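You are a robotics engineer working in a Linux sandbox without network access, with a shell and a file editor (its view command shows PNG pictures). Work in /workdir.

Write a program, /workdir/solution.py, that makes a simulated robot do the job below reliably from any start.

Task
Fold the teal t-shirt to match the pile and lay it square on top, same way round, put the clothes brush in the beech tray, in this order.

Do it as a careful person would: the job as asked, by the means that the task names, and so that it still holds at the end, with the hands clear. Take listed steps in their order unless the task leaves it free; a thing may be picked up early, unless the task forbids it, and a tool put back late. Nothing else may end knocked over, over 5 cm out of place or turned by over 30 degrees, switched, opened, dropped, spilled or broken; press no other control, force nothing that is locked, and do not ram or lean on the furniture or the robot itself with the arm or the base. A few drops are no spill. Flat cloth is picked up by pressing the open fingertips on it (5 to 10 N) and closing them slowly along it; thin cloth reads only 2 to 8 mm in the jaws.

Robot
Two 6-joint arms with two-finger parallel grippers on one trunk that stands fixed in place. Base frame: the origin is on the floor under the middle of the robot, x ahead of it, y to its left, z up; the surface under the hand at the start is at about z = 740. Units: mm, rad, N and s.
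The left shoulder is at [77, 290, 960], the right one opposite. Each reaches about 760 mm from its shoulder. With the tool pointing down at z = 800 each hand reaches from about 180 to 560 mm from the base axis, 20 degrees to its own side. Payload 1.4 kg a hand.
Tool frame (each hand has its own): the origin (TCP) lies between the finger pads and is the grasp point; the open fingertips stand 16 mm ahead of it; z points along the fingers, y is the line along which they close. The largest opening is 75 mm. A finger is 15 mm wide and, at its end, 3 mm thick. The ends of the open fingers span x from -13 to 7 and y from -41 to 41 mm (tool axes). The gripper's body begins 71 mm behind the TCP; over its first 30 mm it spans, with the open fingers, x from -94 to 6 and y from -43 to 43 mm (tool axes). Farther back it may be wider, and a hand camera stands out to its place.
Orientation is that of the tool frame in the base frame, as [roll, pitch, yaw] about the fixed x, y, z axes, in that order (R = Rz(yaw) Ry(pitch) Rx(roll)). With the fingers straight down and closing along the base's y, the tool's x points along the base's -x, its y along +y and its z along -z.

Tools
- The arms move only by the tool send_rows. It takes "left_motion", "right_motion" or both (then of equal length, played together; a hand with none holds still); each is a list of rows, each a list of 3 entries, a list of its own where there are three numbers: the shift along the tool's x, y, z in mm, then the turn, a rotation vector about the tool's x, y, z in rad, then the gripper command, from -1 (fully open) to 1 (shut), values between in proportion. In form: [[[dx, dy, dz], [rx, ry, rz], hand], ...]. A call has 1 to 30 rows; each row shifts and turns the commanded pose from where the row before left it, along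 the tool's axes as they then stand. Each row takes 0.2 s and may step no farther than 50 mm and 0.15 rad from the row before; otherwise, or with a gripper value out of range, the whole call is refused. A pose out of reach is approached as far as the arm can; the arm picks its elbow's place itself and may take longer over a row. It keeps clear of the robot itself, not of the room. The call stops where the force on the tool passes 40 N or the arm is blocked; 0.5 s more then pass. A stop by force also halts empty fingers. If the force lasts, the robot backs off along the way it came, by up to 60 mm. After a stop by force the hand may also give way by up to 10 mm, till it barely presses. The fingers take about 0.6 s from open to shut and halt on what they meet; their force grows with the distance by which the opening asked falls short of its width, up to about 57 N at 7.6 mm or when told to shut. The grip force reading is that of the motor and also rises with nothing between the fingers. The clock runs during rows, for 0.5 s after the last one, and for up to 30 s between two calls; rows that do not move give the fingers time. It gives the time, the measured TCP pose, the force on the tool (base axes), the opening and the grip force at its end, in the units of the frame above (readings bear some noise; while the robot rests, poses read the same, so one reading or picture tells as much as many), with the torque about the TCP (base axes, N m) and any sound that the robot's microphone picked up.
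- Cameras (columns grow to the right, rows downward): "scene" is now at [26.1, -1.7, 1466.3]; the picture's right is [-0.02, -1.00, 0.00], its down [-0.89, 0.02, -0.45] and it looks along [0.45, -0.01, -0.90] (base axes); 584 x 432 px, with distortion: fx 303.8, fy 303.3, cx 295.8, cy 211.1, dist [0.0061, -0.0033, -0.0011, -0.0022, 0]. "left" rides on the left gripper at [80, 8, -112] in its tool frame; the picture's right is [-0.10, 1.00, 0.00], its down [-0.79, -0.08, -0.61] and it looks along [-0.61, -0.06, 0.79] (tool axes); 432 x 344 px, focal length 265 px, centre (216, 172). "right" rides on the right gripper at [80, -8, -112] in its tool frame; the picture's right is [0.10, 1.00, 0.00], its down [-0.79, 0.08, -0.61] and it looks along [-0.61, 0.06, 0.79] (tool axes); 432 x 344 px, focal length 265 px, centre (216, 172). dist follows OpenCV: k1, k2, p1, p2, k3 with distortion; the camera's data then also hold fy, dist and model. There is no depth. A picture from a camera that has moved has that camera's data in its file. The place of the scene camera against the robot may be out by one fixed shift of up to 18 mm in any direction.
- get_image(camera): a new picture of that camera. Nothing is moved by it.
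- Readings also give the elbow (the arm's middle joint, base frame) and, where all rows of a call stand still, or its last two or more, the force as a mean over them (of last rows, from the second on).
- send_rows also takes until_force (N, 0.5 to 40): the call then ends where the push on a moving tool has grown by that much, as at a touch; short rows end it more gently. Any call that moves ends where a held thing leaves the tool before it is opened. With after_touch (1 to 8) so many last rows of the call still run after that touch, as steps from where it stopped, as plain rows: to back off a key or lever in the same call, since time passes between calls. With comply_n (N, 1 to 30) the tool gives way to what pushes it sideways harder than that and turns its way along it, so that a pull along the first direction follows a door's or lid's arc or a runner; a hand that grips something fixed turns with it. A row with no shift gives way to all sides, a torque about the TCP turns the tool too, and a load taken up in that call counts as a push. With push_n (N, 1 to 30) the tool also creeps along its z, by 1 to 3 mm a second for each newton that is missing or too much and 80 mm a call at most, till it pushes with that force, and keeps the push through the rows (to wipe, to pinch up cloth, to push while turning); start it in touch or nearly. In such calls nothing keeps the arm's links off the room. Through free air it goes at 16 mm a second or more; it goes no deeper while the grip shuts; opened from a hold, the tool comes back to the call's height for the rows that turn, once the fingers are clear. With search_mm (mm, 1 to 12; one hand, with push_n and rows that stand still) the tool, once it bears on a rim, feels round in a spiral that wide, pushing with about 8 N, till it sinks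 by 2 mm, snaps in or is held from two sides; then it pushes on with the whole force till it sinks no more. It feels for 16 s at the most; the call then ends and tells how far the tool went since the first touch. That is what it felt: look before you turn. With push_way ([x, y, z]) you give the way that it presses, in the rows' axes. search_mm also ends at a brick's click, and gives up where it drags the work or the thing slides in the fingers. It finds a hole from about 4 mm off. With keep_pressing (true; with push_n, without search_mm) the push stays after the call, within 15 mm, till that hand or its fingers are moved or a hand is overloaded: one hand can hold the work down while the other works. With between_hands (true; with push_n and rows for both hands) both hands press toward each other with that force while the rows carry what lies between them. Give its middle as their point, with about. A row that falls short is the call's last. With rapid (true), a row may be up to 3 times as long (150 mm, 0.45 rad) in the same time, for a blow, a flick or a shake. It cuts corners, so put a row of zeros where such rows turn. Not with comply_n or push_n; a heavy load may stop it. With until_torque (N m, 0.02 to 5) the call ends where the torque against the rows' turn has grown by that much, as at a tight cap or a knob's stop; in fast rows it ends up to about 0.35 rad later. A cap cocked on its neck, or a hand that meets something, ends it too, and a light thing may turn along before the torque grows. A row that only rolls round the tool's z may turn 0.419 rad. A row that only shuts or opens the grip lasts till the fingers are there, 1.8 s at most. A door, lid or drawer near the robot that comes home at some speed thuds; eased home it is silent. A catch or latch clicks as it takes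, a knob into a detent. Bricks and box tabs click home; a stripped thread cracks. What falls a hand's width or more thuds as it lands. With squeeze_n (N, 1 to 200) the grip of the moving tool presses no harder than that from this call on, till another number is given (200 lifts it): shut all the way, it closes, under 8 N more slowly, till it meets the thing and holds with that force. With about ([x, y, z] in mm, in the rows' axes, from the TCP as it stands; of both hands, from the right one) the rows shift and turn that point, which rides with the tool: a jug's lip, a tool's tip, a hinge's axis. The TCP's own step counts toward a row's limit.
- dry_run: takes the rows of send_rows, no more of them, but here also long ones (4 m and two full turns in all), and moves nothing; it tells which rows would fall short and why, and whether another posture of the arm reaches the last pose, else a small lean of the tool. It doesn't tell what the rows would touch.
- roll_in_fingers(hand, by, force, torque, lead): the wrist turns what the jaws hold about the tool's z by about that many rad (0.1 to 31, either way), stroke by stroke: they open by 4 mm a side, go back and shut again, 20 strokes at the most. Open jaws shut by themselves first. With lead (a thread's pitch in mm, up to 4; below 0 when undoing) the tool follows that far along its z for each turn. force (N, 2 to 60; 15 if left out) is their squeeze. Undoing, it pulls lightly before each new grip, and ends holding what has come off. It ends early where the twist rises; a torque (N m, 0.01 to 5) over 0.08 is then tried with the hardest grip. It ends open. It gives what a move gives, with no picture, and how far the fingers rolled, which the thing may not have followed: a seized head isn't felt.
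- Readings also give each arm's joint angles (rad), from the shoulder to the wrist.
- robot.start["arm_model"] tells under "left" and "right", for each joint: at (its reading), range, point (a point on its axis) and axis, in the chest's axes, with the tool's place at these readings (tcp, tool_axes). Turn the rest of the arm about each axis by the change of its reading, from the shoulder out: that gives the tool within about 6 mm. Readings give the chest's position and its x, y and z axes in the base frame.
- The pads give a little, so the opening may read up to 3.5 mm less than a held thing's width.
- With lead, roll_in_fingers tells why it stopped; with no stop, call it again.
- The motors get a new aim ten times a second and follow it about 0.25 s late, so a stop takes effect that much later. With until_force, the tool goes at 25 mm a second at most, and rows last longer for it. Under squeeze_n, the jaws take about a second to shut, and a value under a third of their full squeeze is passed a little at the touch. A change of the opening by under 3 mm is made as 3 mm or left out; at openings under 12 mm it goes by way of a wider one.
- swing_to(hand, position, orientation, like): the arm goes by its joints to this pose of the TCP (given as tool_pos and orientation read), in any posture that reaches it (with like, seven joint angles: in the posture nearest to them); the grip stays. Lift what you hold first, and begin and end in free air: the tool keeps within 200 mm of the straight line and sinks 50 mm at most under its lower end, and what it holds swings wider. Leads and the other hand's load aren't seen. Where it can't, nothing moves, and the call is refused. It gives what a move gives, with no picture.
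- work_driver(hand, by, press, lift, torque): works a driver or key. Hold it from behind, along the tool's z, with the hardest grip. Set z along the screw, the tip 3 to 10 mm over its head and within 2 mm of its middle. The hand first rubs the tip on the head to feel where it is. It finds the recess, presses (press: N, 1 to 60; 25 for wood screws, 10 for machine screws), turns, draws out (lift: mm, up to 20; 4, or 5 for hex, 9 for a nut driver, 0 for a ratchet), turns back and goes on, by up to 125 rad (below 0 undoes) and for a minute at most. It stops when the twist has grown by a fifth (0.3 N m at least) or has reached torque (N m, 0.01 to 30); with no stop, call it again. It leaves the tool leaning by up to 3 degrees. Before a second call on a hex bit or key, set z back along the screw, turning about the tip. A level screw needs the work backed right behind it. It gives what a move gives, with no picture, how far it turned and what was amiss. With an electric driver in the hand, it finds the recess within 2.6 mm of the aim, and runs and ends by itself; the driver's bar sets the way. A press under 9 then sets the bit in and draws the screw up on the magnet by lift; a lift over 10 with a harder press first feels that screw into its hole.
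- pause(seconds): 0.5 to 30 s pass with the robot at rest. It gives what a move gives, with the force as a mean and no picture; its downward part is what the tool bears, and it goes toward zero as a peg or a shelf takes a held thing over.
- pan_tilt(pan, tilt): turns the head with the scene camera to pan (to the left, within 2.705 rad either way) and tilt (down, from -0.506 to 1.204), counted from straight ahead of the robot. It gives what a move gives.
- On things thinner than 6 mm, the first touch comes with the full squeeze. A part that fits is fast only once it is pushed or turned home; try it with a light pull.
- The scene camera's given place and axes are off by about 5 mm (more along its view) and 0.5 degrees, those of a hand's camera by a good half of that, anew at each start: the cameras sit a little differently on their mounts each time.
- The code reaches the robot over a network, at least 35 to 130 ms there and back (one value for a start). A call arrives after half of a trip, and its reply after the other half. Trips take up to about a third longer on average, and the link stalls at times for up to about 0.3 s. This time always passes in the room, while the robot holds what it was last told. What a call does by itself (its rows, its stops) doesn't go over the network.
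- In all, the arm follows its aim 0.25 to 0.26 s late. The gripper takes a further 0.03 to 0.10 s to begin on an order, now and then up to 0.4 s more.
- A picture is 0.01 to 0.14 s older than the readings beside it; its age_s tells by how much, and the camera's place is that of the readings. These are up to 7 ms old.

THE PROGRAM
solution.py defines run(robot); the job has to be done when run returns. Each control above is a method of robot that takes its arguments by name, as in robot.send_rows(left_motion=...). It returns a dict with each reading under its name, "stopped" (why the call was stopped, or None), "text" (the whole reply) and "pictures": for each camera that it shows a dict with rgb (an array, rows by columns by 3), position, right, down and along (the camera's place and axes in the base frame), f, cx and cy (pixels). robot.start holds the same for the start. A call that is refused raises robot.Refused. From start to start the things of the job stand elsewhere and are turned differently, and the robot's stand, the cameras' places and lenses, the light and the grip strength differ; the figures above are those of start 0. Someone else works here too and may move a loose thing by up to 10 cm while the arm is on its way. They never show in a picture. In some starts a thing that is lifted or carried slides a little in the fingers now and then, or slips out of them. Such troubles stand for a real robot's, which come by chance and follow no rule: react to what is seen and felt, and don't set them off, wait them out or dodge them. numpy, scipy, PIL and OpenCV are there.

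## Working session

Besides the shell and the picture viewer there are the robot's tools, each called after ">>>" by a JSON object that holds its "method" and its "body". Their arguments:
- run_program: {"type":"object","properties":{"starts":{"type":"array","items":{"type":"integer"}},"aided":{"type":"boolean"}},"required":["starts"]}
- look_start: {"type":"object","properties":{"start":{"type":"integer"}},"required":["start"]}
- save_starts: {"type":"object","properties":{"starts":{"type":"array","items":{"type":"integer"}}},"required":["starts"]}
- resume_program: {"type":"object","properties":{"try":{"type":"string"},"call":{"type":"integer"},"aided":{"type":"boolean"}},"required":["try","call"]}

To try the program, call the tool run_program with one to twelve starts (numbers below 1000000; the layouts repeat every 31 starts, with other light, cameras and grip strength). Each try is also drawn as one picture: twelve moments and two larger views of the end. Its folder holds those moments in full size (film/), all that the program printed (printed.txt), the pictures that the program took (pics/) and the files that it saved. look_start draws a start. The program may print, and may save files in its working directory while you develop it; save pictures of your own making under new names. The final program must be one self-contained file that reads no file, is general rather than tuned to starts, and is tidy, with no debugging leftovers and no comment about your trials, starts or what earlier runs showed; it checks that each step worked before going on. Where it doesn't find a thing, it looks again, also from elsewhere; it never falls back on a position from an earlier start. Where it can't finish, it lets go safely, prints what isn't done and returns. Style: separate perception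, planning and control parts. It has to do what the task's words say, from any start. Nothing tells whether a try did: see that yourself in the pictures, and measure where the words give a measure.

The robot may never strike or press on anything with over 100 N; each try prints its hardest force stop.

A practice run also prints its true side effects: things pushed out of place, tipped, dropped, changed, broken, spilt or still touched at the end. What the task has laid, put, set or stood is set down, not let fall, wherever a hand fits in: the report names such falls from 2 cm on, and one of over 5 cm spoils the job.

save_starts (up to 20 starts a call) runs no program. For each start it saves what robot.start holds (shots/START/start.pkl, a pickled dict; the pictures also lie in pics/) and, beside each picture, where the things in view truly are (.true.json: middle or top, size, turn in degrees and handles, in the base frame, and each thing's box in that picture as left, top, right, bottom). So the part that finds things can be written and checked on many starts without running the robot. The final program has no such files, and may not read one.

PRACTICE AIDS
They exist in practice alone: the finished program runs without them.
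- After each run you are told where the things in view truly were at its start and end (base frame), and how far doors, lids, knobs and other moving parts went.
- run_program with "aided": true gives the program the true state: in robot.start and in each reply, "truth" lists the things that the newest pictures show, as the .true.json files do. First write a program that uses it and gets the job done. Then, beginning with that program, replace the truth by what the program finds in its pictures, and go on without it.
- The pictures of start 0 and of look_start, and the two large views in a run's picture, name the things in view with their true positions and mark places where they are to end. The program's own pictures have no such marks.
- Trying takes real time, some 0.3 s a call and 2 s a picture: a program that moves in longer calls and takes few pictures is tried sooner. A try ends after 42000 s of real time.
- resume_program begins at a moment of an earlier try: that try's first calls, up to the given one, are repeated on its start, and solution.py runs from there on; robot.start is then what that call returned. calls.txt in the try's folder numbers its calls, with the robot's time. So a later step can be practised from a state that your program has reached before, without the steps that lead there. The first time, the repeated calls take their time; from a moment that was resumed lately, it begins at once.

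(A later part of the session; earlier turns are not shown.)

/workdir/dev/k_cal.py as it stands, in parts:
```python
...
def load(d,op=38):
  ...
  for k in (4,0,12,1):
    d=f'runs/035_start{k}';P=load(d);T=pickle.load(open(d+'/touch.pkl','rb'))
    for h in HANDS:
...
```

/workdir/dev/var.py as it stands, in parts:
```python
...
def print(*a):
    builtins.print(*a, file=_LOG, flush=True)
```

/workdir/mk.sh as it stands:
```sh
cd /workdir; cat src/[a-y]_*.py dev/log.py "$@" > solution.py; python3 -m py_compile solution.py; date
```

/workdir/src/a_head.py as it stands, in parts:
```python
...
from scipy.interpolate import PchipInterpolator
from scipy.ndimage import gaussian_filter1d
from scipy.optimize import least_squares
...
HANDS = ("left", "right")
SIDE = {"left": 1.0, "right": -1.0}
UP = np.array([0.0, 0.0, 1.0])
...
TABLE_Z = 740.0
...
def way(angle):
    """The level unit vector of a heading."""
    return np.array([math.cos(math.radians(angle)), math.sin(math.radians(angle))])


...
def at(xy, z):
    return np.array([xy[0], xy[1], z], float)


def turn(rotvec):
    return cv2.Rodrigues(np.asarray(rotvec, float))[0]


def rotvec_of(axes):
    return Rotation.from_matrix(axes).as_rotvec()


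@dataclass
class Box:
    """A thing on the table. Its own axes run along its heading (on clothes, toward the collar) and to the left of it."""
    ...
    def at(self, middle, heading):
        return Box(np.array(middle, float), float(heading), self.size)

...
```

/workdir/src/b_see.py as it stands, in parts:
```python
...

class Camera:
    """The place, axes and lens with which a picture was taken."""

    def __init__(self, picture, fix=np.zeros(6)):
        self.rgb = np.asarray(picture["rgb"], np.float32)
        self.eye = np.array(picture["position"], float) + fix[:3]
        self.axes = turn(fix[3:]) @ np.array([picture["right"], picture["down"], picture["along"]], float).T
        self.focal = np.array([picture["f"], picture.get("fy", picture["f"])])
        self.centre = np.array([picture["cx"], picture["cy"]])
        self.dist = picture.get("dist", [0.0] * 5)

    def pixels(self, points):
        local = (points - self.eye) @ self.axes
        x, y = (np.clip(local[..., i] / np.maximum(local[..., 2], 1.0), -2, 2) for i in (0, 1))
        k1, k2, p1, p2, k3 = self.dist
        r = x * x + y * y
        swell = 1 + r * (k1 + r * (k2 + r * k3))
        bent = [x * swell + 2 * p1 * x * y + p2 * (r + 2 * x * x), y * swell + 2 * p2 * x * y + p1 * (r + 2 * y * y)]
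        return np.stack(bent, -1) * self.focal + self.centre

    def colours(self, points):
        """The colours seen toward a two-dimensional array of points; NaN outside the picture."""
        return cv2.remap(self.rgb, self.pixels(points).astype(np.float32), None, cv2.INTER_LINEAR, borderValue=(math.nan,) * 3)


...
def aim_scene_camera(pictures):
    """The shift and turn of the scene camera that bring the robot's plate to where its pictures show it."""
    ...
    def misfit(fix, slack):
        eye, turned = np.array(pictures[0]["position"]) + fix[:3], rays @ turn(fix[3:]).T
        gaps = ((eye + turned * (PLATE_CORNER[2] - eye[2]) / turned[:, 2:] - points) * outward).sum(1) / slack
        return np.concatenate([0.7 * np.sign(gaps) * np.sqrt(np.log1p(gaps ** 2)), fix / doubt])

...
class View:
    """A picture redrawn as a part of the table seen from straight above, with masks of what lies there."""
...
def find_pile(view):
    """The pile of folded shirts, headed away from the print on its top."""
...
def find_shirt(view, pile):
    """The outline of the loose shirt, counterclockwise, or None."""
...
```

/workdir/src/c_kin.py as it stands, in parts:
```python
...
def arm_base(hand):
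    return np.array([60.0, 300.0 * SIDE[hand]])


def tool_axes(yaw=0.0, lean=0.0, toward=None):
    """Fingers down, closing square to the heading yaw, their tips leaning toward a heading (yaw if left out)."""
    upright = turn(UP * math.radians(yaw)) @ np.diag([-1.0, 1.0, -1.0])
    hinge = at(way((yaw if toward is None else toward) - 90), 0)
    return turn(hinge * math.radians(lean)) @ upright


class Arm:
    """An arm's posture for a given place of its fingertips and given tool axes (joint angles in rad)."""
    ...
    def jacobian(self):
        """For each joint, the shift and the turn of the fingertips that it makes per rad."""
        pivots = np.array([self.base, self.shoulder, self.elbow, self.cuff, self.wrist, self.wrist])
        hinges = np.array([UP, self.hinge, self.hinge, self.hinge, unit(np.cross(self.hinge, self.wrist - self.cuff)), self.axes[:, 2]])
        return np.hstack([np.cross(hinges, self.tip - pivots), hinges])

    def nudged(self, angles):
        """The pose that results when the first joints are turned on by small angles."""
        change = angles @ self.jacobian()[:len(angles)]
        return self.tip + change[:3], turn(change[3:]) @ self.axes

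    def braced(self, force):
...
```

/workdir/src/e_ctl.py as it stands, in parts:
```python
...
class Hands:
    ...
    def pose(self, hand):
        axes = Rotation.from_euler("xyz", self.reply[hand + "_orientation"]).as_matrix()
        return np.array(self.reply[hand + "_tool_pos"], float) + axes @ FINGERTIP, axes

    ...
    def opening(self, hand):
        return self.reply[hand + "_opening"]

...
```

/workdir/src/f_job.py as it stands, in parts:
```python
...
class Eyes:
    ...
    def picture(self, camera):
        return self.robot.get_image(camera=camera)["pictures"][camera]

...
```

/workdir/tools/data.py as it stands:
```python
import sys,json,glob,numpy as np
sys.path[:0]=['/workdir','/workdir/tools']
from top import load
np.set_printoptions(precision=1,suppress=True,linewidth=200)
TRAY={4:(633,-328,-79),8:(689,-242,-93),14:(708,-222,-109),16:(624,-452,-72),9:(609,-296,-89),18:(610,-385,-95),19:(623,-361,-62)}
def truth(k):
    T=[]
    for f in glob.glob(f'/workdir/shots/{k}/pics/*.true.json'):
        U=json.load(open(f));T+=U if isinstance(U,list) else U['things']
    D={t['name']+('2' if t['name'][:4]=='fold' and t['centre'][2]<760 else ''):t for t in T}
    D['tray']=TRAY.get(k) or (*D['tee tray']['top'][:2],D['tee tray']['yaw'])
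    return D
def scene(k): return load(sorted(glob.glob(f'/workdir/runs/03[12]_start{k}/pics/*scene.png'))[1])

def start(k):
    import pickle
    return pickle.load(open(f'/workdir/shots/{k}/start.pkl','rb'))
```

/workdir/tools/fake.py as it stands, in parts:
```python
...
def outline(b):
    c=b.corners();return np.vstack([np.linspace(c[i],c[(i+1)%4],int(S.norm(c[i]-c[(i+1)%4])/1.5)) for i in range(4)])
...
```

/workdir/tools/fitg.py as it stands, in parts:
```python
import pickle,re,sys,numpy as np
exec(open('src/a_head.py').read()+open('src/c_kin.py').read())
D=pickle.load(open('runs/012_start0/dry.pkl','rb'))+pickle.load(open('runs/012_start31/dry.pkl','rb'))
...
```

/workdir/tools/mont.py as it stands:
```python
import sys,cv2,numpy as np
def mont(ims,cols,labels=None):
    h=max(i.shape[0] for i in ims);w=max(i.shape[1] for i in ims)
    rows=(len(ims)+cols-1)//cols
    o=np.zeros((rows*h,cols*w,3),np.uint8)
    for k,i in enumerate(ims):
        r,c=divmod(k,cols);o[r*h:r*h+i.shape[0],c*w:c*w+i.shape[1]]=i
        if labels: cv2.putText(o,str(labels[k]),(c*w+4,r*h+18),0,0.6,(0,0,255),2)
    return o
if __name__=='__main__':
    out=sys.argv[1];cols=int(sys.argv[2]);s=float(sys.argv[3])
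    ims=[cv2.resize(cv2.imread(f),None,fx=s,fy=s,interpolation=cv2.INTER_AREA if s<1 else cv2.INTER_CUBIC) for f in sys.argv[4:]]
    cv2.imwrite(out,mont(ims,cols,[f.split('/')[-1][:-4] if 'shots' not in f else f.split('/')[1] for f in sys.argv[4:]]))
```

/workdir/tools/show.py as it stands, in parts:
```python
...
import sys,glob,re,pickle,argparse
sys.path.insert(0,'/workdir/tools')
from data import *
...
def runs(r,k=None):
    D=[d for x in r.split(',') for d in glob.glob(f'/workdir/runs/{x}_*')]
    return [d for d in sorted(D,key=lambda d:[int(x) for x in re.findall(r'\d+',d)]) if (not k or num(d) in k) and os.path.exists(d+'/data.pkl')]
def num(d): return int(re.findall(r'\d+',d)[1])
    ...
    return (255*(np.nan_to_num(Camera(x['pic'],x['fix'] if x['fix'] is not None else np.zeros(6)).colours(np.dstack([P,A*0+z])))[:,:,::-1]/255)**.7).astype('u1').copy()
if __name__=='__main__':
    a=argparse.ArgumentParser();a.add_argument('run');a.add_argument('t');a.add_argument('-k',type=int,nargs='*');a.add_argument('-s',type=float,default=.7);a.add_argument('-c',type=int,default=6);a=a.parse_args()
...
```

View /workdir/v/a.png

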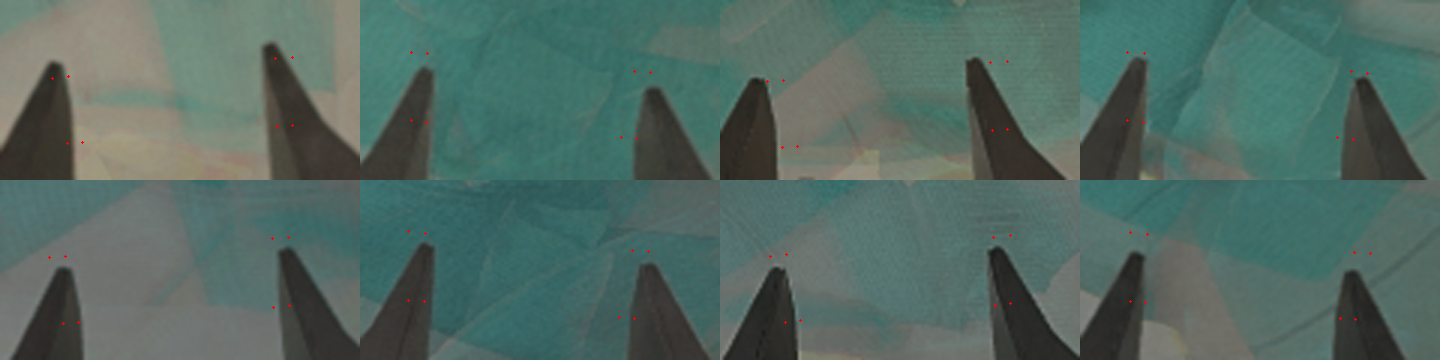

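```bash
cd /workdir
cat >> src/b_see.py <<'E'


def gap_field(outline, margin=300):
    """A function that tells how far points lie outside an outline; below zero inside it."""
    low = outline.min(0) - margin
    inside = cv2.fillPoly(np.zeros((np.ptp(outline, axis=0)[::-1] + 2 * margin).astype(int), np.uint8), [np.round(outline - low).astype(np.int32)], 1)
    gaps = cv2.GaussianBlur(cv2.distanceTransform(1 - inside, cv2.DIST_L2, 0) - cv2.distanceTransform(inside, cv2.DIST_L2, 0), (0, 0), 1.5)
    return lambda points: map_coordinates(gaps, (points - low).T[::-1], float, order=1, mode="nearest")


class Sight:
    """A hand camera's picture of cloth with a known outline. Its rays are in tool axes, counted from the fingertips."""

    def __init__(self, picture, arm, opening, outline, z, weight=1.0):
        self.camera, self.arm, self.gap, self.z = Camera(picture), arm, gap_field(outline), z
        self.eye = (self.camera.eye - arm.tip) @ arm.axes
        self.finger_ends = np.array([[8.0, s * (opening / 2 + 1.5), 0.0] for s in (-1, 1)])
        edge = self.cloth_edge()[::4]
        self.edge_rays, self.weight = self.rays(edge), weight * 3 / math.sqrt(len(edge) + 30)

    def pixels(self, points):
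        return np.round(self.camera.pixels(self.arm.tip + points @ self.arm.axes.T)).astype(np.int32)

    def rays(self, pixels):
        camera = self.camera
        return np.column_stack([(pixels - camera.centre) / camera.focal, np.ones(len(pixels))]) @ camera.axes.T @ self.arm.axes

    def cloth_edge(self):
        """The pixels at which teal ends, other than at the hand itself."""
        red, green, _ = np.moveaxis(cv2.GaussianBlur(self.camera.rgb, (0, 0), 1.3) + 25, -1, 0)
        edge = cv2.Canny(np.clip(400 * (green - red) / green + 30, 0, 255).astype(np.uint8), 60, 110, L2gradient=True)
        edge[int(0.68 * len(edge)):] = 0
        for end, side in zip(self.pixels(self.finger_ends), (-1, 1)):
            cv2.fillPoly(edge, [end + np.array([(-16, -18), (18, -18), (125, 110), (-24, 110)], np.int32) * (side, 1)], 0)
        return np.argwhere(edge)[:, ::-1]


def finger_rays(sights):
    """Rays to the ends of the two fingers, which stay in place through sights taken at one opening."""
    green = cv2.GaussianBlur(np.median([sight.camera.rgb[..., 1] for sight in sights], axis=0), (0, 0), 0.8)
    ends = []
    for column, row in sights[0].pixels(sights[0].finger_ends) - 14:
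        patch = green[row:row + 36, column:column + 29]
        _, parts = cv2.connectedComponents((patch < (np.percentile(patch, 10) + np.median(patch[:6])) / 2).astype(np.uint8))
        finger = np.argwhere(parts == np.bincount(parts[-8:].ravel(), minlength=2)[1:].argmax() + 1)
        ends.append(finger[:8].mean(0)[::-1] + (column, row - 1) if len(finger) else (column + 14, row + 14))
    return sights[0].rays(np.array(ends))


def strike(eye, rays, z):
    """Where rays from an eye meet the level z."""
    return (eye + rays * (z - eye[2]) / rays[:, 2:])[:, :2]


class Calibration:
    """How far a hand and its camera truly lie from where they are read, as learnt from sights."""

    MOUNT_DOUBT = np.array([2.0, 2.0, 3.0, 0.0035, 0.0035, 0.0035])

    def __init__(self, hand):
        self.hand, self.sights, self.fingers = hand, [], None
        # Upright over the table near the robot, the height reads true.
        upright = [Arm(hand, at(arm_base(hand) + reach * way(-20 * SIDE[hand]), TABLE_Z), tool_axes()) for reach in (240, 340, 440)]
        self.height_flaws = np.array([arm.flaws()[:, 2] for arm in upright])
        self.mount, self.sizes = np.zeros(6), np.zeros(self.height_flaws.shape[1])

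    def learn(self, sights):
        self.sights += sights
        if self.fingers is None:
            self.fingers = finger_rays(sights)
        guess = np.concatenate([self.mount / self.MOUNT_DOUBT, self.sizes])
        for slack in (20.0, 8.0, 3.0, 1.5):
            guess = least_squares(self.misfit, guess, args=(slack,), max_nfev=12).x
        self.mount, self.sizes = guess[:6] * self.MOUNT_DOUBT, guess[6:]

    def misfit(self, guess, slack):
        mount, sizes, first = guess[:6] * self.MOUNT_DOUBT, guess[6:], self.sights[0]
        aim = turn(mount[3:]).T
        ends = strike(first.eye + mount[:3], self.fingers @ aim, 0) - first.finger_ends[:, :2]
        parts = [guess, self.height_flaws @ sizes - 0.8, 4 * tempered(ends.ravel() / 2)]
        for sight in self.sights:
            tip, axes = sight.arm.changed(sizes @ sight.flaws)
            gaps = sight.gap(strike(tip + axes @ (sight.eye + mount[:3]), sight.edge_rays @ aim @ axes.T, sight.z))
            parts.append(sight.weight * tempered((gaps - OUTLINE_SHORTFALL) / slack))
        return np.concatenate(parts)

    def true_pose(self, tip, axes):
        arm = Arm(self.hand, tip, axes)
        return arm.changed(self.sizes @ arm.flaws())

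    def read_pose(self, tip, axes):
        """What is read when the hand truly has this pose."""
        wanted = Arm(self.hand, tip, axes)
        for _ in range(2):
            tip, axes = wanted.changed(-self.sizes @ Arm(self.hand, tip, axes).flaws())
        return tip, axes

    def camera(self, picture, tip, axes):
        """The hand's camera as it truly stood for a picture taken at a read pose."""
        true_tip, true_axes = self.true_pose(tip, axes)
        eye = true_tip + true_axes @ ((picture["position"] - tip) @ axes + self.mount[:3])
        return Camera(picture, np.concatenate([eye - picture["position"], rotvec_of(true_axes @ turn(self.mount[3:]) @ axes.T)]))
E
python3 - <<'E'
import re
def sub(f,a,b,n=1):
    s=open(f).read();assert s.count(a)>=1,(f,a);open(f,'w').write(s.replace(a,b) if n==0 else s.replace(a,b,n))
sub('src/a_head.py','import gaussian_filter1d','import gaussian_filter1d, map_coordinates')
sub('src/a_head.py','''@dataclass
class Box:''','''def tempered(misfits):
    """Misfits for a least-squares fit that pays little heed to the large ones."""
    return np.sign(misfits) * np.sqrt(np.log1p(misfits ** 2))


@dataclass
class Box:''')
sub('src/b_see.py','0.7 * np.sign(gaps) * np.sqrt(np.log1p(gaps ** 2))','0.7 * tempered(gaps)')
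sub('src/b_see.py','''class Camera:''','''OUTLINE_SHORTFALL = 1.5  # by which the cloth's outline in a scene picture lies inside its edge


class Camera:''')
sub('src/b_see.py','''        self.camera, self.arm, self.gap, self.z = Camera(picture), arm, gap_field(outline), z
''','''        self.camera, self.arm, self.flaws = Camera(picture), arm, arm.flaws()
        self.gap, self.z = gap_field(outline), z
''')
sub('src/c_kin.py','''    def nudged(self, angles):
        """The pose that results when the first joints are turned on by small angles."""
        change = angles @ self.jacobian()[:len(angles)]
        return self.tip + change[:3], turn(change[3:]) @ self.axes
''','''    def flaws(self):
        """The shifts and turns of the fingertips that come from unread flaws of likely size: in the joints and in the arm's seat."""
        joints = self.jacobian()
        offsets = np.radians([1.2, 3, 3, 3.5, 2, 3.5])
        gains = 0.025 * np.array([*(self.main_joints - (0, 0.8, 1.6, 0.7)), self.sway, self.roll])
        sags = joints[:, 2] * (0, 0.7e-4, 1e-4, 1.5e-4, 0, 0)
        seat = np.block([[8 * np.eye(3), np.zeros((3, 3))], [0.008 * np.cross(np.eye(3), self.tip - self.base), 0.008 * np.eye(3)]])
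        return np.vstack([offsets[:, None] * joints, gains[:, None] * joints, (sags[:, None] * joints)[1:4], seat[:5]])

    def changed(self, shift_and_turn):
        return self.tip + shift_and_turn[:3], turn(shift_and_turn[3:]) @ self.axes

    def nudged(self, angles):
        """The pose that results when the first joints are turned on by small angles."""
        return self.changed(angles @ self.jacobian()[:len(angles)])
''')
E
cat > tools/ed.py <<'E'
def sub(f,a,b):
    f='/workdir/'+f;s=open(f).read();assert s.count(a)==1,(f,s.count(a),a);open(f,'w').write(s.replace(a,b))
def cut(f,a,z,b):
    """replace from the start of a up to (not including) z"""
    f='/workdir/'+f;s=open(f).read();assert s.count(a)==1,(f,s.count(a),a);i=s.index(a);j=s.index(z,i+1) if z else len(s);open(f,'w').write(s[:i]+b+s[j:])
E
sh mk.sh; cat > /tmp/k8.py <<'E'
import sys,time; sys.path[:0]=['/workdir/tools']
from show import *
KEY={'right':[((286,165,743),0,0),((536,182,745),2,45),((400,-320,746),90,10),((385,-311,800),20,60),((630,-330,760),0,25)],
     'left':[((630,155,743),0,23),((340,211,745),-13,28),((202,-248,800),-80,20),((300,-70,746),-75,25),((285,530,752),80,0)]}
def tiperr(c): return np.array([c.true_pose(np.array(p,float),tool_axes(y,l))[0]-p for p,y,l in KEY[c.hand]])
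def sights(d,op):
    D=pickle.load(open(d+'/data.pkl','rb'));fix=aim_scene_camera([D[0]['pic'],D[1]['pic']])
    v=View(Camera(D[1]['pic'],fix));o=find_shirt(v,find_pile(v))
    return {h:[Sight(x['pic'],Arm(h,*x['poses'][h]),op,o,744) for x in D if x['cam']==h] for h in HANDS}
def gp(c,s):
    tip,axes=s.arm.changed(c.sizes@s.flaws);return s.gap(strike(tip+axes@(s.eye+c.mount[:3]),s.edge_rays@turn(c.mount[3:]).T@axes.T,s.z))-1.5
def draw(c,s,f=.42):
    im=s.camera.rgb[:,:,::-1].astype('u1').copy()
    for p,g in zip(s.cloth_edge()[::4],gp(c,s)): cv2.circle(im,tuple(p.tolist()),3,(0,255,255) if abs(g)<3 else (0,0,255),-1)
    return cv2.resize(im[:250],None,fx=f,fy=f,interpolation=cv2.INTER_AREA)
if __name__=='__main__':
  ims=[]
  for k in (4,0,12,1):
    d=f'runs/035_start{k}';P=sights(d,38);T=pickle.load(open(d+'/touch.pkl','rb'))
    for h in HANDS:
        t=time.time();c=Calibration(h);c.learn(P[h][:6]);E=tiperr(c);g0=np.median(abs(gp(c,P[h][7])))
        c.learn(P[h][7:]);tz=[(lambda p,A:p[2]+min(A[2,0]*10,A[2,0]*-5)-740)(*c.true_pose(*x[1])) for x in T if x[0]==h]
        print(k,h[0],round(time.time()-t),c.mount[:3],(strike(P[h][0].eye,c.fingers,0)-P[h][0].finger_ends[:,:2]).ravel(),'mad',np.array([np.percentile(abs(gp(c,s)),35) for s in c.sights]),round(g0,1),'touch',np.array(tz));print('    ',*E.round().astype(int),' d',*(tiperr(c)-E).round().astype(int))
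        if k in(4,0): ims+=[draw(c,s) for s in c.sights]
  cv2.imwrite('v/a.png',mont(ims,7))
E
OMP_NUM_THREADS=1 python3 /tmp/k8.py
```

```text
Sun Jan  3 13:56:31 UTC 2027
4 l 1 [-1.6  1.7 -5.3] [ 4.9 -0.9  4.9 -2.2] mad [  2.2   0.8   1.1   0.4   1.  122.2   0.6] 1.2 touch [-0.9 -0.7  1.9 -1.5]
     [ 6 -1  1] [ 1 -2  4] [-2 -8  5] [-1 -6  6] [ 6 10  1]  d [ 1  1 -1] [1 0 0] [ 4  1 -1] [3 1 0] [ 1 -1  0]
4 r 1 [-1.7 -2.   1.4] [0.8 1.9 1.1 2.9] mad [ 3.6  0.9 45.1  7.1  1.7  1.4  0.5] 7.0 touch [-0.6 -0.1  0.3 -0.1]
     [ 14 -20  -1] [  9 -22 -19] [-6  4 -3] [ -3  12 -19] [ -7   7 -11]  d [-9 -2 -6] [-7  2 -1] [ 7 -4  3] [ 20 -12  14] [-3 -5  3]
0 l 1 [ 0.2  4.2 -3.8] [ 1.9 -4.   2.2 -4.6] mad [ 3.7  0.4  0.6  0.6  0.9 81.9  0.4] 0.7 touch [-0.3 -0.2 -1.4 -1.8]
     [2 1 0] [2 1 1] [ 9  4 -2] [4 4 1] [11 -1  1]  d [0 0 0] [0 0 0] [0 0 0] [0 0 0] [0 0 0]
0 r 1 [-1.  -1.5  2.1] [0.3 1.6 0.1 2. ] mad [ 1.4  0.9 55.7  1.4  0.8  0.6  1.4] 4.4 touch [ 0.3  0.1 -1.3 -3.4]
     [10 -4 -2] [ 6 -8 -4] [5 1 1] [ 0  3 -6] [ 1  1 -1]  d [-2 -2 -2] [-1  0 -1] [1 0 1] [ 3 -1  2] [1 0 1]
12 l 1 [ 0.6 -0.6 -0.3] [-0.6  0.2 -0.6  0.7] mad [  1.7   1.    0.7   0.6   1.1 136.    0.6] 2.2 touch [0.2 0.8 2.3 1. ]
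     [ 1 -7  1] [-1 -4  6] [-6 -7  3] [-6 -4  6] [7 8 1]  d [ 1 -1  2] [1 0 0] [0 0 1] [0 0 1] [2 0 0]
12 r 1 [ 0.2 -1.3  0. ] [ 0.2  1.6 -0.2  1.7] mad [ 1.   0.7 45.3  1.7  0.5  0.8  1.1] 3.7 touch [-0.6 -0.4 -0.3 -0.2]
     [ 15 -12  -2] [ 10 -16  -9] [0 0 0] [  0   5 -10] [-1  3 -5]  d [-3 -1 -2] [-1  1  0] [ 1 -1  0] [ 3 -1  1] [1 0 1]
1 l 1 [ 1.3  0.4 -1.2] [-0.8 -0.4 -0.4 -0.6] mad [2.6 0.5 0.5 0.4 0.7 1.3 0.4] 0.8 touch [ 0.2  0.1  0.3 -0.4 -1.8]
     [ 4 -2  1] [4 2 3] [11  0  0] [7 2 2] [7 0 0]  d [0 0 0] [0 0 0] [0 0 0] [0 0 0] [0 0 0]
1 r 1 [3.9 0.4 2.9] [-5.6 -0.3 -5.6 -0.4] mad [2.  1.  2.7 6.6 0.7 8.  0.6] 8.0 touch [0.4 0.6 1.2 4.8 1.5]
     [ 4 16  3] [2 5 3] [4 2 2] [-14   3   2] [ 3 -2  3]  d [-9  0 -4] [-8  7  2] [2 1 2] [ 6 -1  2] [2 5 3]
```

View /workdir/v/a.png

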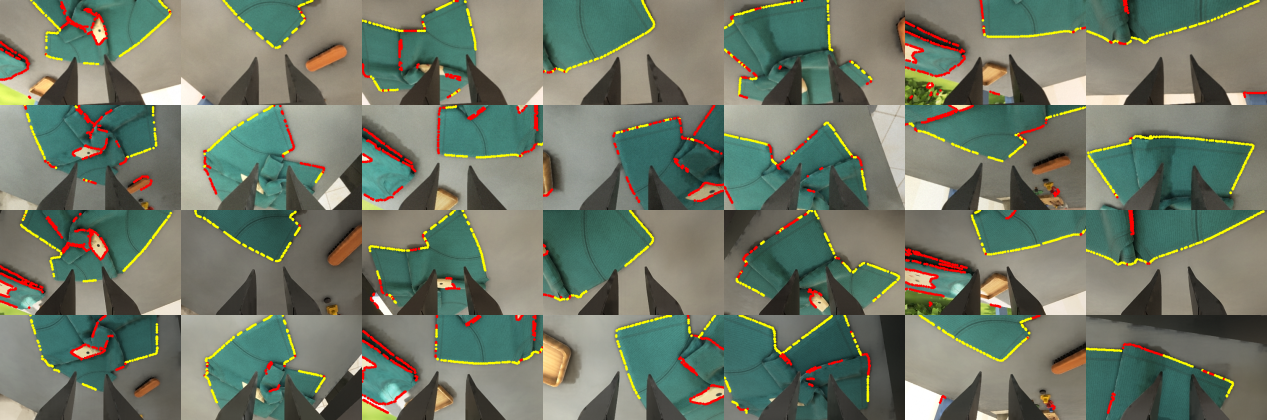

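```bash
cd /workdir && cat > /tmp/k9.py <<'E'
import sys; sys.path[:0]=['/tmp']
from k8 import *
for k,h in ((4,'right'),(1,'right')):
    S=sights(f'runs/035_start{k}',38)[h];c=Calibration(h);c.learn(S)
    if k==4: S=S+sights(f'runs/034_start{k}',75)[h]
    print(k,c.sizes)
    for s in S:
        f0=c.sizes@s.flaws;sc=np.r_[[10]*3,[.03]*3]
        def g(x):
            tip,axes=s.arm.changed(f0+x*sc);return s.gap(strike(tip+axes@(s.eye+c.mount[:3]),s.edge_rays@turn(c.mount[3:]).T@axes.T,s.z))-1.5
        x=np.zeros(6)
        for sl in (8,3,1.5): r=least_squares(lambda x:np.r_[x,.5*tempered(g(x)/sl)],x);x=r.x
        sd=np.sqrt(np.diag(np.linalg.inv(r.jac.T@r.jac)))*sc;f=f0+x*sc;a=s.arm;B=np.array([np.cross(a.hinge,UP),a.hinge,UP])
        print(a.tip.round().astype(int),np.degrees([*a.main_joints,a.sway,a.roll]).round().astype(int),'err',B@f[:3],np.degrees(B@f[3:]),'res',B@(x*sc)[:3],np.degrees(B@(x*sc)[3:]),'sd',sd[:3].max().round(1),(abs(g(x))<2).sum())
E
OMP_NUM_THREADS=1 python3 /tmp/k9.py
```

```text
4 [ 0.  -0.1 -0.1  0.9 -0.2  0.4 -0.7 -0.9 -1.5 -0.1 -0.2 -0.2 -0.1 -0.3 -0.1  1.2 -0.1 -0.5 -0.7 -0.6]
[ 383   33 1000] [46 42 38 83  0  0] err [-13.3 -19.9 -14.1] [ 1.8  5.8 -1.5] res [ 0.1 -9.5  1.2] [1.4 0.7 0.4] sd 3.0 100
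[474 -81 938] [ 33  46  46  83   0 -71] err [ -6.5 -12.2  -9.8] [ 1.9  4.2 -1.3] res [ 7.1 -4.2  1. ] [ 1.7 -0.3  0.8] sd 2.3 153
[460 -66 939] [25 45 48 82  0 71] err [ -7.3  -7.  -13.8] [ 0.7  3.1 -0.7] res [ 3.1 -0.9 -3.8] [ 0.6 -1.3  0.6] sd 4.0 88
[495 -94 832] [25 68 30 81  0  0] err [-14.5  -2.7  -5.5] [ 1.7  6.  -1.9] res [-1.9  3.6 -0.6] [ 1.6  1.4 -0.2] sd 2.3 105
[312  13 861] [51 42 71 67  0  0] err [-10.6 -15.6  -5. ] [ 0.3  5.2 -1.4] res [ 1.3 -3.9 -0.6] [0.3 1.4 0.8] sd 2.1 150
[453 173 898] [50 61 32 51  0 -1] err [-10.9 -17.8 -23.1] [ 1.5  5.5 -0.7] res [ 4.2 -3.4 -1.1] [0.8 0.3 0.9] sd 2.8 112
[317 211 829] [60 68 30 63  0 47] err [-18.5 -18.4 -13.3] [ 0.6  5.6 -2.5] res [-1.4 -1.3  2. ] [ 0.2  0.5 -0.6] sd 4.4 79
[286 161 802] [59 71 31 78  2 71] err [-13.3 -13.3  -8.7] [ 0.3  6.2 -1.6] res [ 2.6  2.9 -0.3] [0.2 1.4 0.3] sd 2.0 175
[466 119 893] [46 60 33 58  0  0] err [-11.9 -13.9 -21.1] [ 1.6  5.9 -1.3] res [ 3.2 -1.2 -2.3] [1.  0.8 0.3] sd 3.3 98
[466 119 893] [46 60 33 58  0  0] err [-12.4 -14.6 -20.3] [ 1.7  5.5 -1.6] res [ 2.7 -1.9 -1.5] [1.1 0.4 0.1] sd 3.4 81
[462 120 897] [46 60 32 59  0  0] err [-11.3 -14.1 -20.3] [ 1.4  5.8 -1.6] res [ 3.8 -1.4 -1.5] [0.8 0.6 0. ] sd 3.3 93
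[463 118 889] [46 62 31 60  0  0] err [-10.8 -11.  -21.8] [ 1.2  5.7 -2. ] res [ 4.4  1.7 -3.5] [ 0.5  0.5 -0.3] sd 3.1 82
[465 123 907] [46 59 33 59  0  0] err [ -9.8 -13.1 -21. ] [ 1.9  5.5 -0.5] res [ 5.1 -0.4 -1.3] [1.2 0.3 1.1] sd 3.3 102
[467 121 910] [46 59 31 59 -1  0] err [ -9.4 -15.2 -20. ] [ 1.8  5.6 -1. ] res [ 5.4 -2.5 -0.1] [1.1 0.4 0.7] sd 3.2 117
[449 105 905] [ 50  59  32  70   0 -68] err [-15.1 -18.1 -17.9] [ 1.7  5.6 -2.4] res [ 1.8 -4.1  0. ] [ 1.1  0.4 -0.3] sd 2.5 105
[450 106 904] [42 60 31 71  0 68] err [ -9.3  -8.1 -12. ] [ 2.   6.4 -1. ] res [4.1 3.9 4.7] [1.6 1.3 0.5] sd 1.4 177
[554 214 899] [46 69 31 22  0  0] err [ -9.3 -10.3 -32.7] [ 0.9  5.3 -0.7] res [ 1.2  4.2 -3.3] [-0.1 -0.1  0.4] sd 7.3 51
[429  86 833] [46 66 31 68  0  0] err [-104.6  -19.6  -22.1] [-0.   6.6 -3.1] res [-88.6  -7.  -10.8] [-0.4  1.7 -1.2] sd 1.7 65
[396  54 928] [46 55 32 82  0  0] err [-15.7 -19.5  -9.6] [ 2.8  5.  -0.9] res [-0.9 -8.1  2.7] [2.5 0.  1. ] sd 2.2 123
[533 190 858] [43 70 32 36  1 69] err [ -4.4  -7.1 -28.4] [ 1.   6.1 -1.2] res [ 7.1  6.8 -4.4] [ 0.4  0.9 -0. ] sd 5.8 83
1 [ 0.2 -0.1 -0.5 -0.4 -0.2 -0.3 -0.3  1.2  0.7 -0.4 -0.3  0.3 -0.2  0.2 -0.2 -1.7  0.  -0.4 -0.1 -0.3]
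[ 373    1 1002] [44 38 43 86 -1  0] err [ 5.8  8.5 11. ] [ 0.3 -5.   0.7] res [-1.  -1.3  0.2] [ 0.3 -0.1 -0.4] sd 4.0 93
[ 457 -126  937] [ 29  42  54  84   0 -71] err [8.6 9.3 7.5] [ 0.4 -4.3  1.1] res [ 0.7  1.3 -0.1] [ 0.1  0.4 -0.5] sd 1.7 154
[ 449 -106  939] [21 42 53 85  0 71] err [5.  1.1 2.5] [ 1.  -5.5  1.7] res [-0.5 -6.  -5.6] [ 0.7 -0.8  1.1] sd 4.0 113
[ 485 -136  831] [21 58 49 73  0  1] err [11.7  1.7 -0.9] [ 0.3 -4.4  0.6] res [ 4.5 -4.6 -3.3] [-0.1 -0.3 -0.6] sd 2.5 73
[302 -24 862] [49 33 86 61  0  0] err [12.3 13.   7.3] [-0.6 -2.8  0.7] res [2.  2.9 2.5] [-0.9  1.2 -0.3] sd 2.1 145
[444 157 901] [50 61 30 57  0  0] err [16.4  0.5  2.8] [ 0.2 -4.   1.3] res [ 9.4 -9.5 -8.8] [ 0.5 -0.   0.3] sd 4.6 91
[310 177 828] [59 68 30 71  0 46] err [13.2  5.7  5.3] [-1.9 -3.2  0.6] res [ 2.2 -5.2  0.9] [-2.   0.7 -0. ] sd 5.8 65
[275 116 804] [56 64 45 75  6 56] err [13.5 13.4 -1.1] [-1.4 -3.7  0. ] res [ 1.9  2.3 -1.6] [-1.8  0.3 -0.4] sd 2.3 90
```

```bash
cd /workdir && python3 - <<'E'
import sys;sys.path.insert(0,'tools')
from ed import *
sub('src/b_see.py','(20.0, 8.0, 3.0, 1.5)','(24.0, 10.0, 5.0)')
sub('src/b_see.py','args=(slack,), max_nfev=12','args=(slack,), ftol=1e-5, max_nfev=40')
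sub('src/b_see.py','weight * 3 / math','weight * 6 / math')
E
sh mk.sh; sed -i 's/c.learn(P\[h\]\[7:\])/P[h][7].weight*=2;c.learn(P[h][7:])/; s/np.percentile(abs(gp(c,s)),35)/np.median([g for g in abs(gp(c,s)) if g<20])/' /tmp/k8.py; OMP_NUM_THREADS=1 python3 /tmp/k8.py
```

```text
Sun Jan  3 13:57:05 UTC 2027
4 l 0 [-1.6  1.7 -5.3] [ 4.9 -0.9  4.9 -2.2] mad [1.6 1.1 1.2 0.6 1.9 0.9 0.8] 1.4 touch [-0.8 -0.6  1.2 -2.3]
     [6 0 0] [ 3 -2  5] [ 0 -8  3] [ 1 -6  6] [ 7 11  1]  d [ 2  1 -1] [ 1  0 -1] [ 3  0 -1] [2 0 0] [ 0 -2  0]
4 r 0 [-1.1 -2.   0.1] [0.8 1.9 1.1 2.9] mad [1.9 2.2 3.4 5.  2.5 1.3 0.8] 3.7 touch [-0.5 -0.3  0.1  0.6]
     [ 10 -24  -7] [  7 -23 -18] [ 3  5 -1] [ 17   7 -14] [-6 10 -8]  d [-5  3 -2] [-4  3 -2] [-1 -2  1] [ 0 -3  4] [-2 -4  0]
0 l 0 [-0.   4.2 -3.5] [ 1.9 -4.   2.2 -4.6] mad [1.3 0.7 0.7 1.  1.4 0.8 0.5] 0.7 touch [-0.3 -0.4 -1.8 -3.2]
     [2 1 0] [1 1 1] [ 9  3 -3] [4 4 0] [10  0  1]  d [ 0  0 -1] [0 0 0] [0 0 0] [0 0 0] [0 0 0]
0 r 0 [-0.9 -1.5  2. ] [0.3 1.6 0.1 2. ] mad [0.9 1.6 2.  1.4 1.3 0.7 1.8] 4.2 touch [ 0.4 -0.  -1.4 -3.5]
     [10 -5 -2] [ 7 -9 -3] [5 1 1] [ 1  2 -6] [ 1  2 -1]  d [-3 -1 -2] [-2  2 -1] [ 1 -1  0] [ 4 -2  1] [1 0 0]
12 l 0 [ 0.4 -0.6 -0.2] [-0.6  0.2 -0.6  0.7] mad [0.8 1.1 1.2 1.1 2.  0.6 0.7] 2.7 touch [ 0.4  0.9  1.5 -0.3]
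     [ 2 -8  1] [-1 -4  5] [-5 -7  2] [-6 -4  5] [8 6 1]  d [ 2 -1  1] [2 0 0] [-1  0  1] [1 0 1] [ 2 -1  0]
12 r 0 [ 0.5 -1.4 -0.3] [ 0.2  1.6 -0.2  1.7] mad [0.9 1.2 1.4 2.  0.6 1.4 0.7] 4.0 touch [-0.5 -0.4 -0.2  0.2]
     [ 15 -13  -2] [ 10 -17  -8] [0 0 0] [ 0  4 -9] [-2  3 -5]  d [-5  0 -2] [-3  3  0] [ 1 -1  0] [ 4 -2 -2] [1 0 0]
1 l 0 [ 1.2  0.4 -1.2] [-0.8 -0.4 -0.4 -0.6] mad [1.1 0.7 0.8 0.7 1.2 0.7 0.6] 0.9 touch [ 0.1  0.   0.2 -0.7 -2.3]
     [ 5 -2  1] [4 2 3] [11 -1  0] [7 2 1] [7 0 1]  d [ 0 -1  0] [0 0 0] [-1  0  1] [0 0 0] [0 0 0]
1 r 0 [4.2 0.5 2.5] [-5.6 -0.3 -5.6 -0.4] mad [1.5 1.8 1.3 4.5 1.6 1.7 1.2] 7.6 touch [0.6 0.6 1.3 4.6 1.3]
     [ 4 16  3] [2 5 3] [3 2 2] [-14   2   4] [ 3 -2  3]  d [-7 -2 -6] [-6  4  1] [ 4 -1  2] [10 -3  3] [3 3 3]
```

```bash
cd /workdir && python3 - <<'E'
s=open('/tmp/k8.py').read()
s=s.replace("o=find_shirt(v,find_pile(v))\n","""pile=find_pile(v)
    rgb=np.nan_to_num(Camera(D[1]['pic'],fix).colours(np.dstack([v.grid,v.grid[...,0]*0+743])),nan=100.)
    gr=v.seen&(rgb.min(2)>.75*rgb.max(2))&(rgb.max(2)<235);cast=np.median(rgb[gr],0);rgb=rgb/cast;t=rgb[...,1]-rgb[...,0]
    core=cv2.erode(v.teal.astype('u1'),np.ones((7,7),'u1'))>0;near=cv2.dilate(v.teal.astype('u1'),np.ones((7,7),'u1'))>0
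    lev=cv2.GaussianBlur(t*core,(0,0),6)/(cv2.GaussianBlur(core*1.,(0,0),6)+1e-6)
    v.teal=core|near&(t>.5*lev);o=find_shirt(v,pile)
""").replace("-1.5\n","-.7\n").replace("KEY={","import solution;solution.OUTLINE_SHORTFALL=.7\nKEY={",1)
open('/tmp/k10.py','w').write(s)
E
OMP_NUM_THREADS=1 python3 /tmp/k10.py
```

```text
4 l 0 [-1.4  1.7 -5.8] [ 4.9 -0.9  4.9 -2.2] mad [2.  0.9 1.2 0.7 1.7 1.  0.6] 1.4 touch [-1.  -0.7  1.9 -1.1]
     [7 2 1] [ 2 -1  5] [-1 -8  4] [ 0 -6  6] [ 5 14  1]  d [ 2  1 -1] [1 0 0] [ 3  0 -1] [2 0 0] [ 0 -2  0]
4 r 0 [-0.9 -2.1 -0.3] [0.8 1.9 1.1 2.9] mad [2.5 2.1 3.4 5.  2.6 1.2 0.8] 3.6 touch [-0.5 -0.3  0.8  1.6]
     [ 10 -25  -7] [  7 -23 -17] [ 3  3 -1] [ 17   5 -14] [-6  8 -7]  d [-4  4 -1] [-3  4 -2] [-3 -2  0] [-3 -2  2] [-3 -4  0]
0 l 0 [ 0.3  4.2 -4.2] [ 1.9 -4.   2.2 -4.6] mad [1.5 0.7 1.  1.3 1.5 1.  0.6] 0.9 touch [-0.4 -0.1 -1.  -1.8]
     [3 3 0] [0 3 2] [ 8  3 -2] [4 5 1] [9 3 1]  d [ 1  0 -1] [1 0 0] [0 0 0] [1 0 0] [0 0 0]
0 r 0 [-0.7 -1.6  1.5] [0.3 1.6 0.1 2. ] mad [0.8 1.6 2.  1.1 1.2 0.7 1.6] 3.7 touch [ 0.3 -0.1 -0.8 -2.4]
     [ 9 -5 -3] [ 6 -9 -2] [ 5 -1  2] [ 1  0 -6] [2 0 1]  d [-2  0 -1] [-2  2 -1] [ 0 -1  0] [ 2 -2  0] [ 1  0 -1]
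12 l 0 [ 0.7 -0.6 -0.6] [-0.6  0.2 -0.6  0.7] mad [0.8 1.  1.6 1.1 2.  0.7 0.6] 2.8 touch [0.2 0.8 2.3 1.1]
     [ 2 -6  2] [-2 -3  6] [-7 -8  4] [-6 -4  6] [6 9 0]  d [ 2 -1  1] [2 0 0] [0 1 1] [1 0 1] [ 2 -1  0]
12 r 0 [ 0.7 -1.4 -0.8] [ 0.2  1.6 -0.2  1.7] mad [0.9 1.1 1.1 1.6 0.8 1.  0.9] 2.8 touch [-0.7 -0.4 -0.1  1.6]
     [ 13 -14  -3] [  9 -17  -7] [-1 -3  1] [-2  2 -9] [-1  0 -3]  d [-3  0 -1] [-2  2  1] [1 0 0] [ 3 -1 -2] [1 0 0]
1 l 0 [ 1.6  0.4 -1.9] [-0.8 -0.4 -0.4 -0.6] mad [1.2 0.9 0.9 0.7 1.4 1.  0.6] 0.9 touch [ 0.  -0.   0.3 -0.  -1.2]
     [6 0 2] [3 3 3] [ 9 -2  1] [7 1 2] [5 3 0]  d [1 0 0] [1 0 0] [0 0 1] [0 0 0] [1 0 0]
1 r 0 [4.5 0.4 2. ] [-5.6 -0.3 -5.6 -0.4] mad [1.4 1.7 1.3 5.1 1.3 1.9 1.3] 7.0 touch [0.4 0.6 1.5 5.  2.2]
     [ 2 15  2] [1 4 4] [2 0 3] [-16   0   3] [ 3 -5  5]  d [-7 -2 -6] [-5  3  0] [4 0 2] [ 9 -2  3] [2 3 3]
```

```bash
cd /workdir && python3 - <<'E'
import sys;sys.path.insert(0,'tools')
from show import *
D=pickle.load(open('runs/033_start4/data.pkl','rb'))
X=[x for x in D if x['cam']!='scene'];print([(x['n'],x['cam']) for x in X])
cv2.imwrite('v/a.png',mont([x['pic']['rgb'][:,:,::-1] for x in (X[0],X[-2],X[-1])],3))
E
```

```text
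[(5, 'left'), (7, 'left'), (71, 'left'), (73, 'left'), (82, 'right'), (84, 'right'), (88, 'right')]
```

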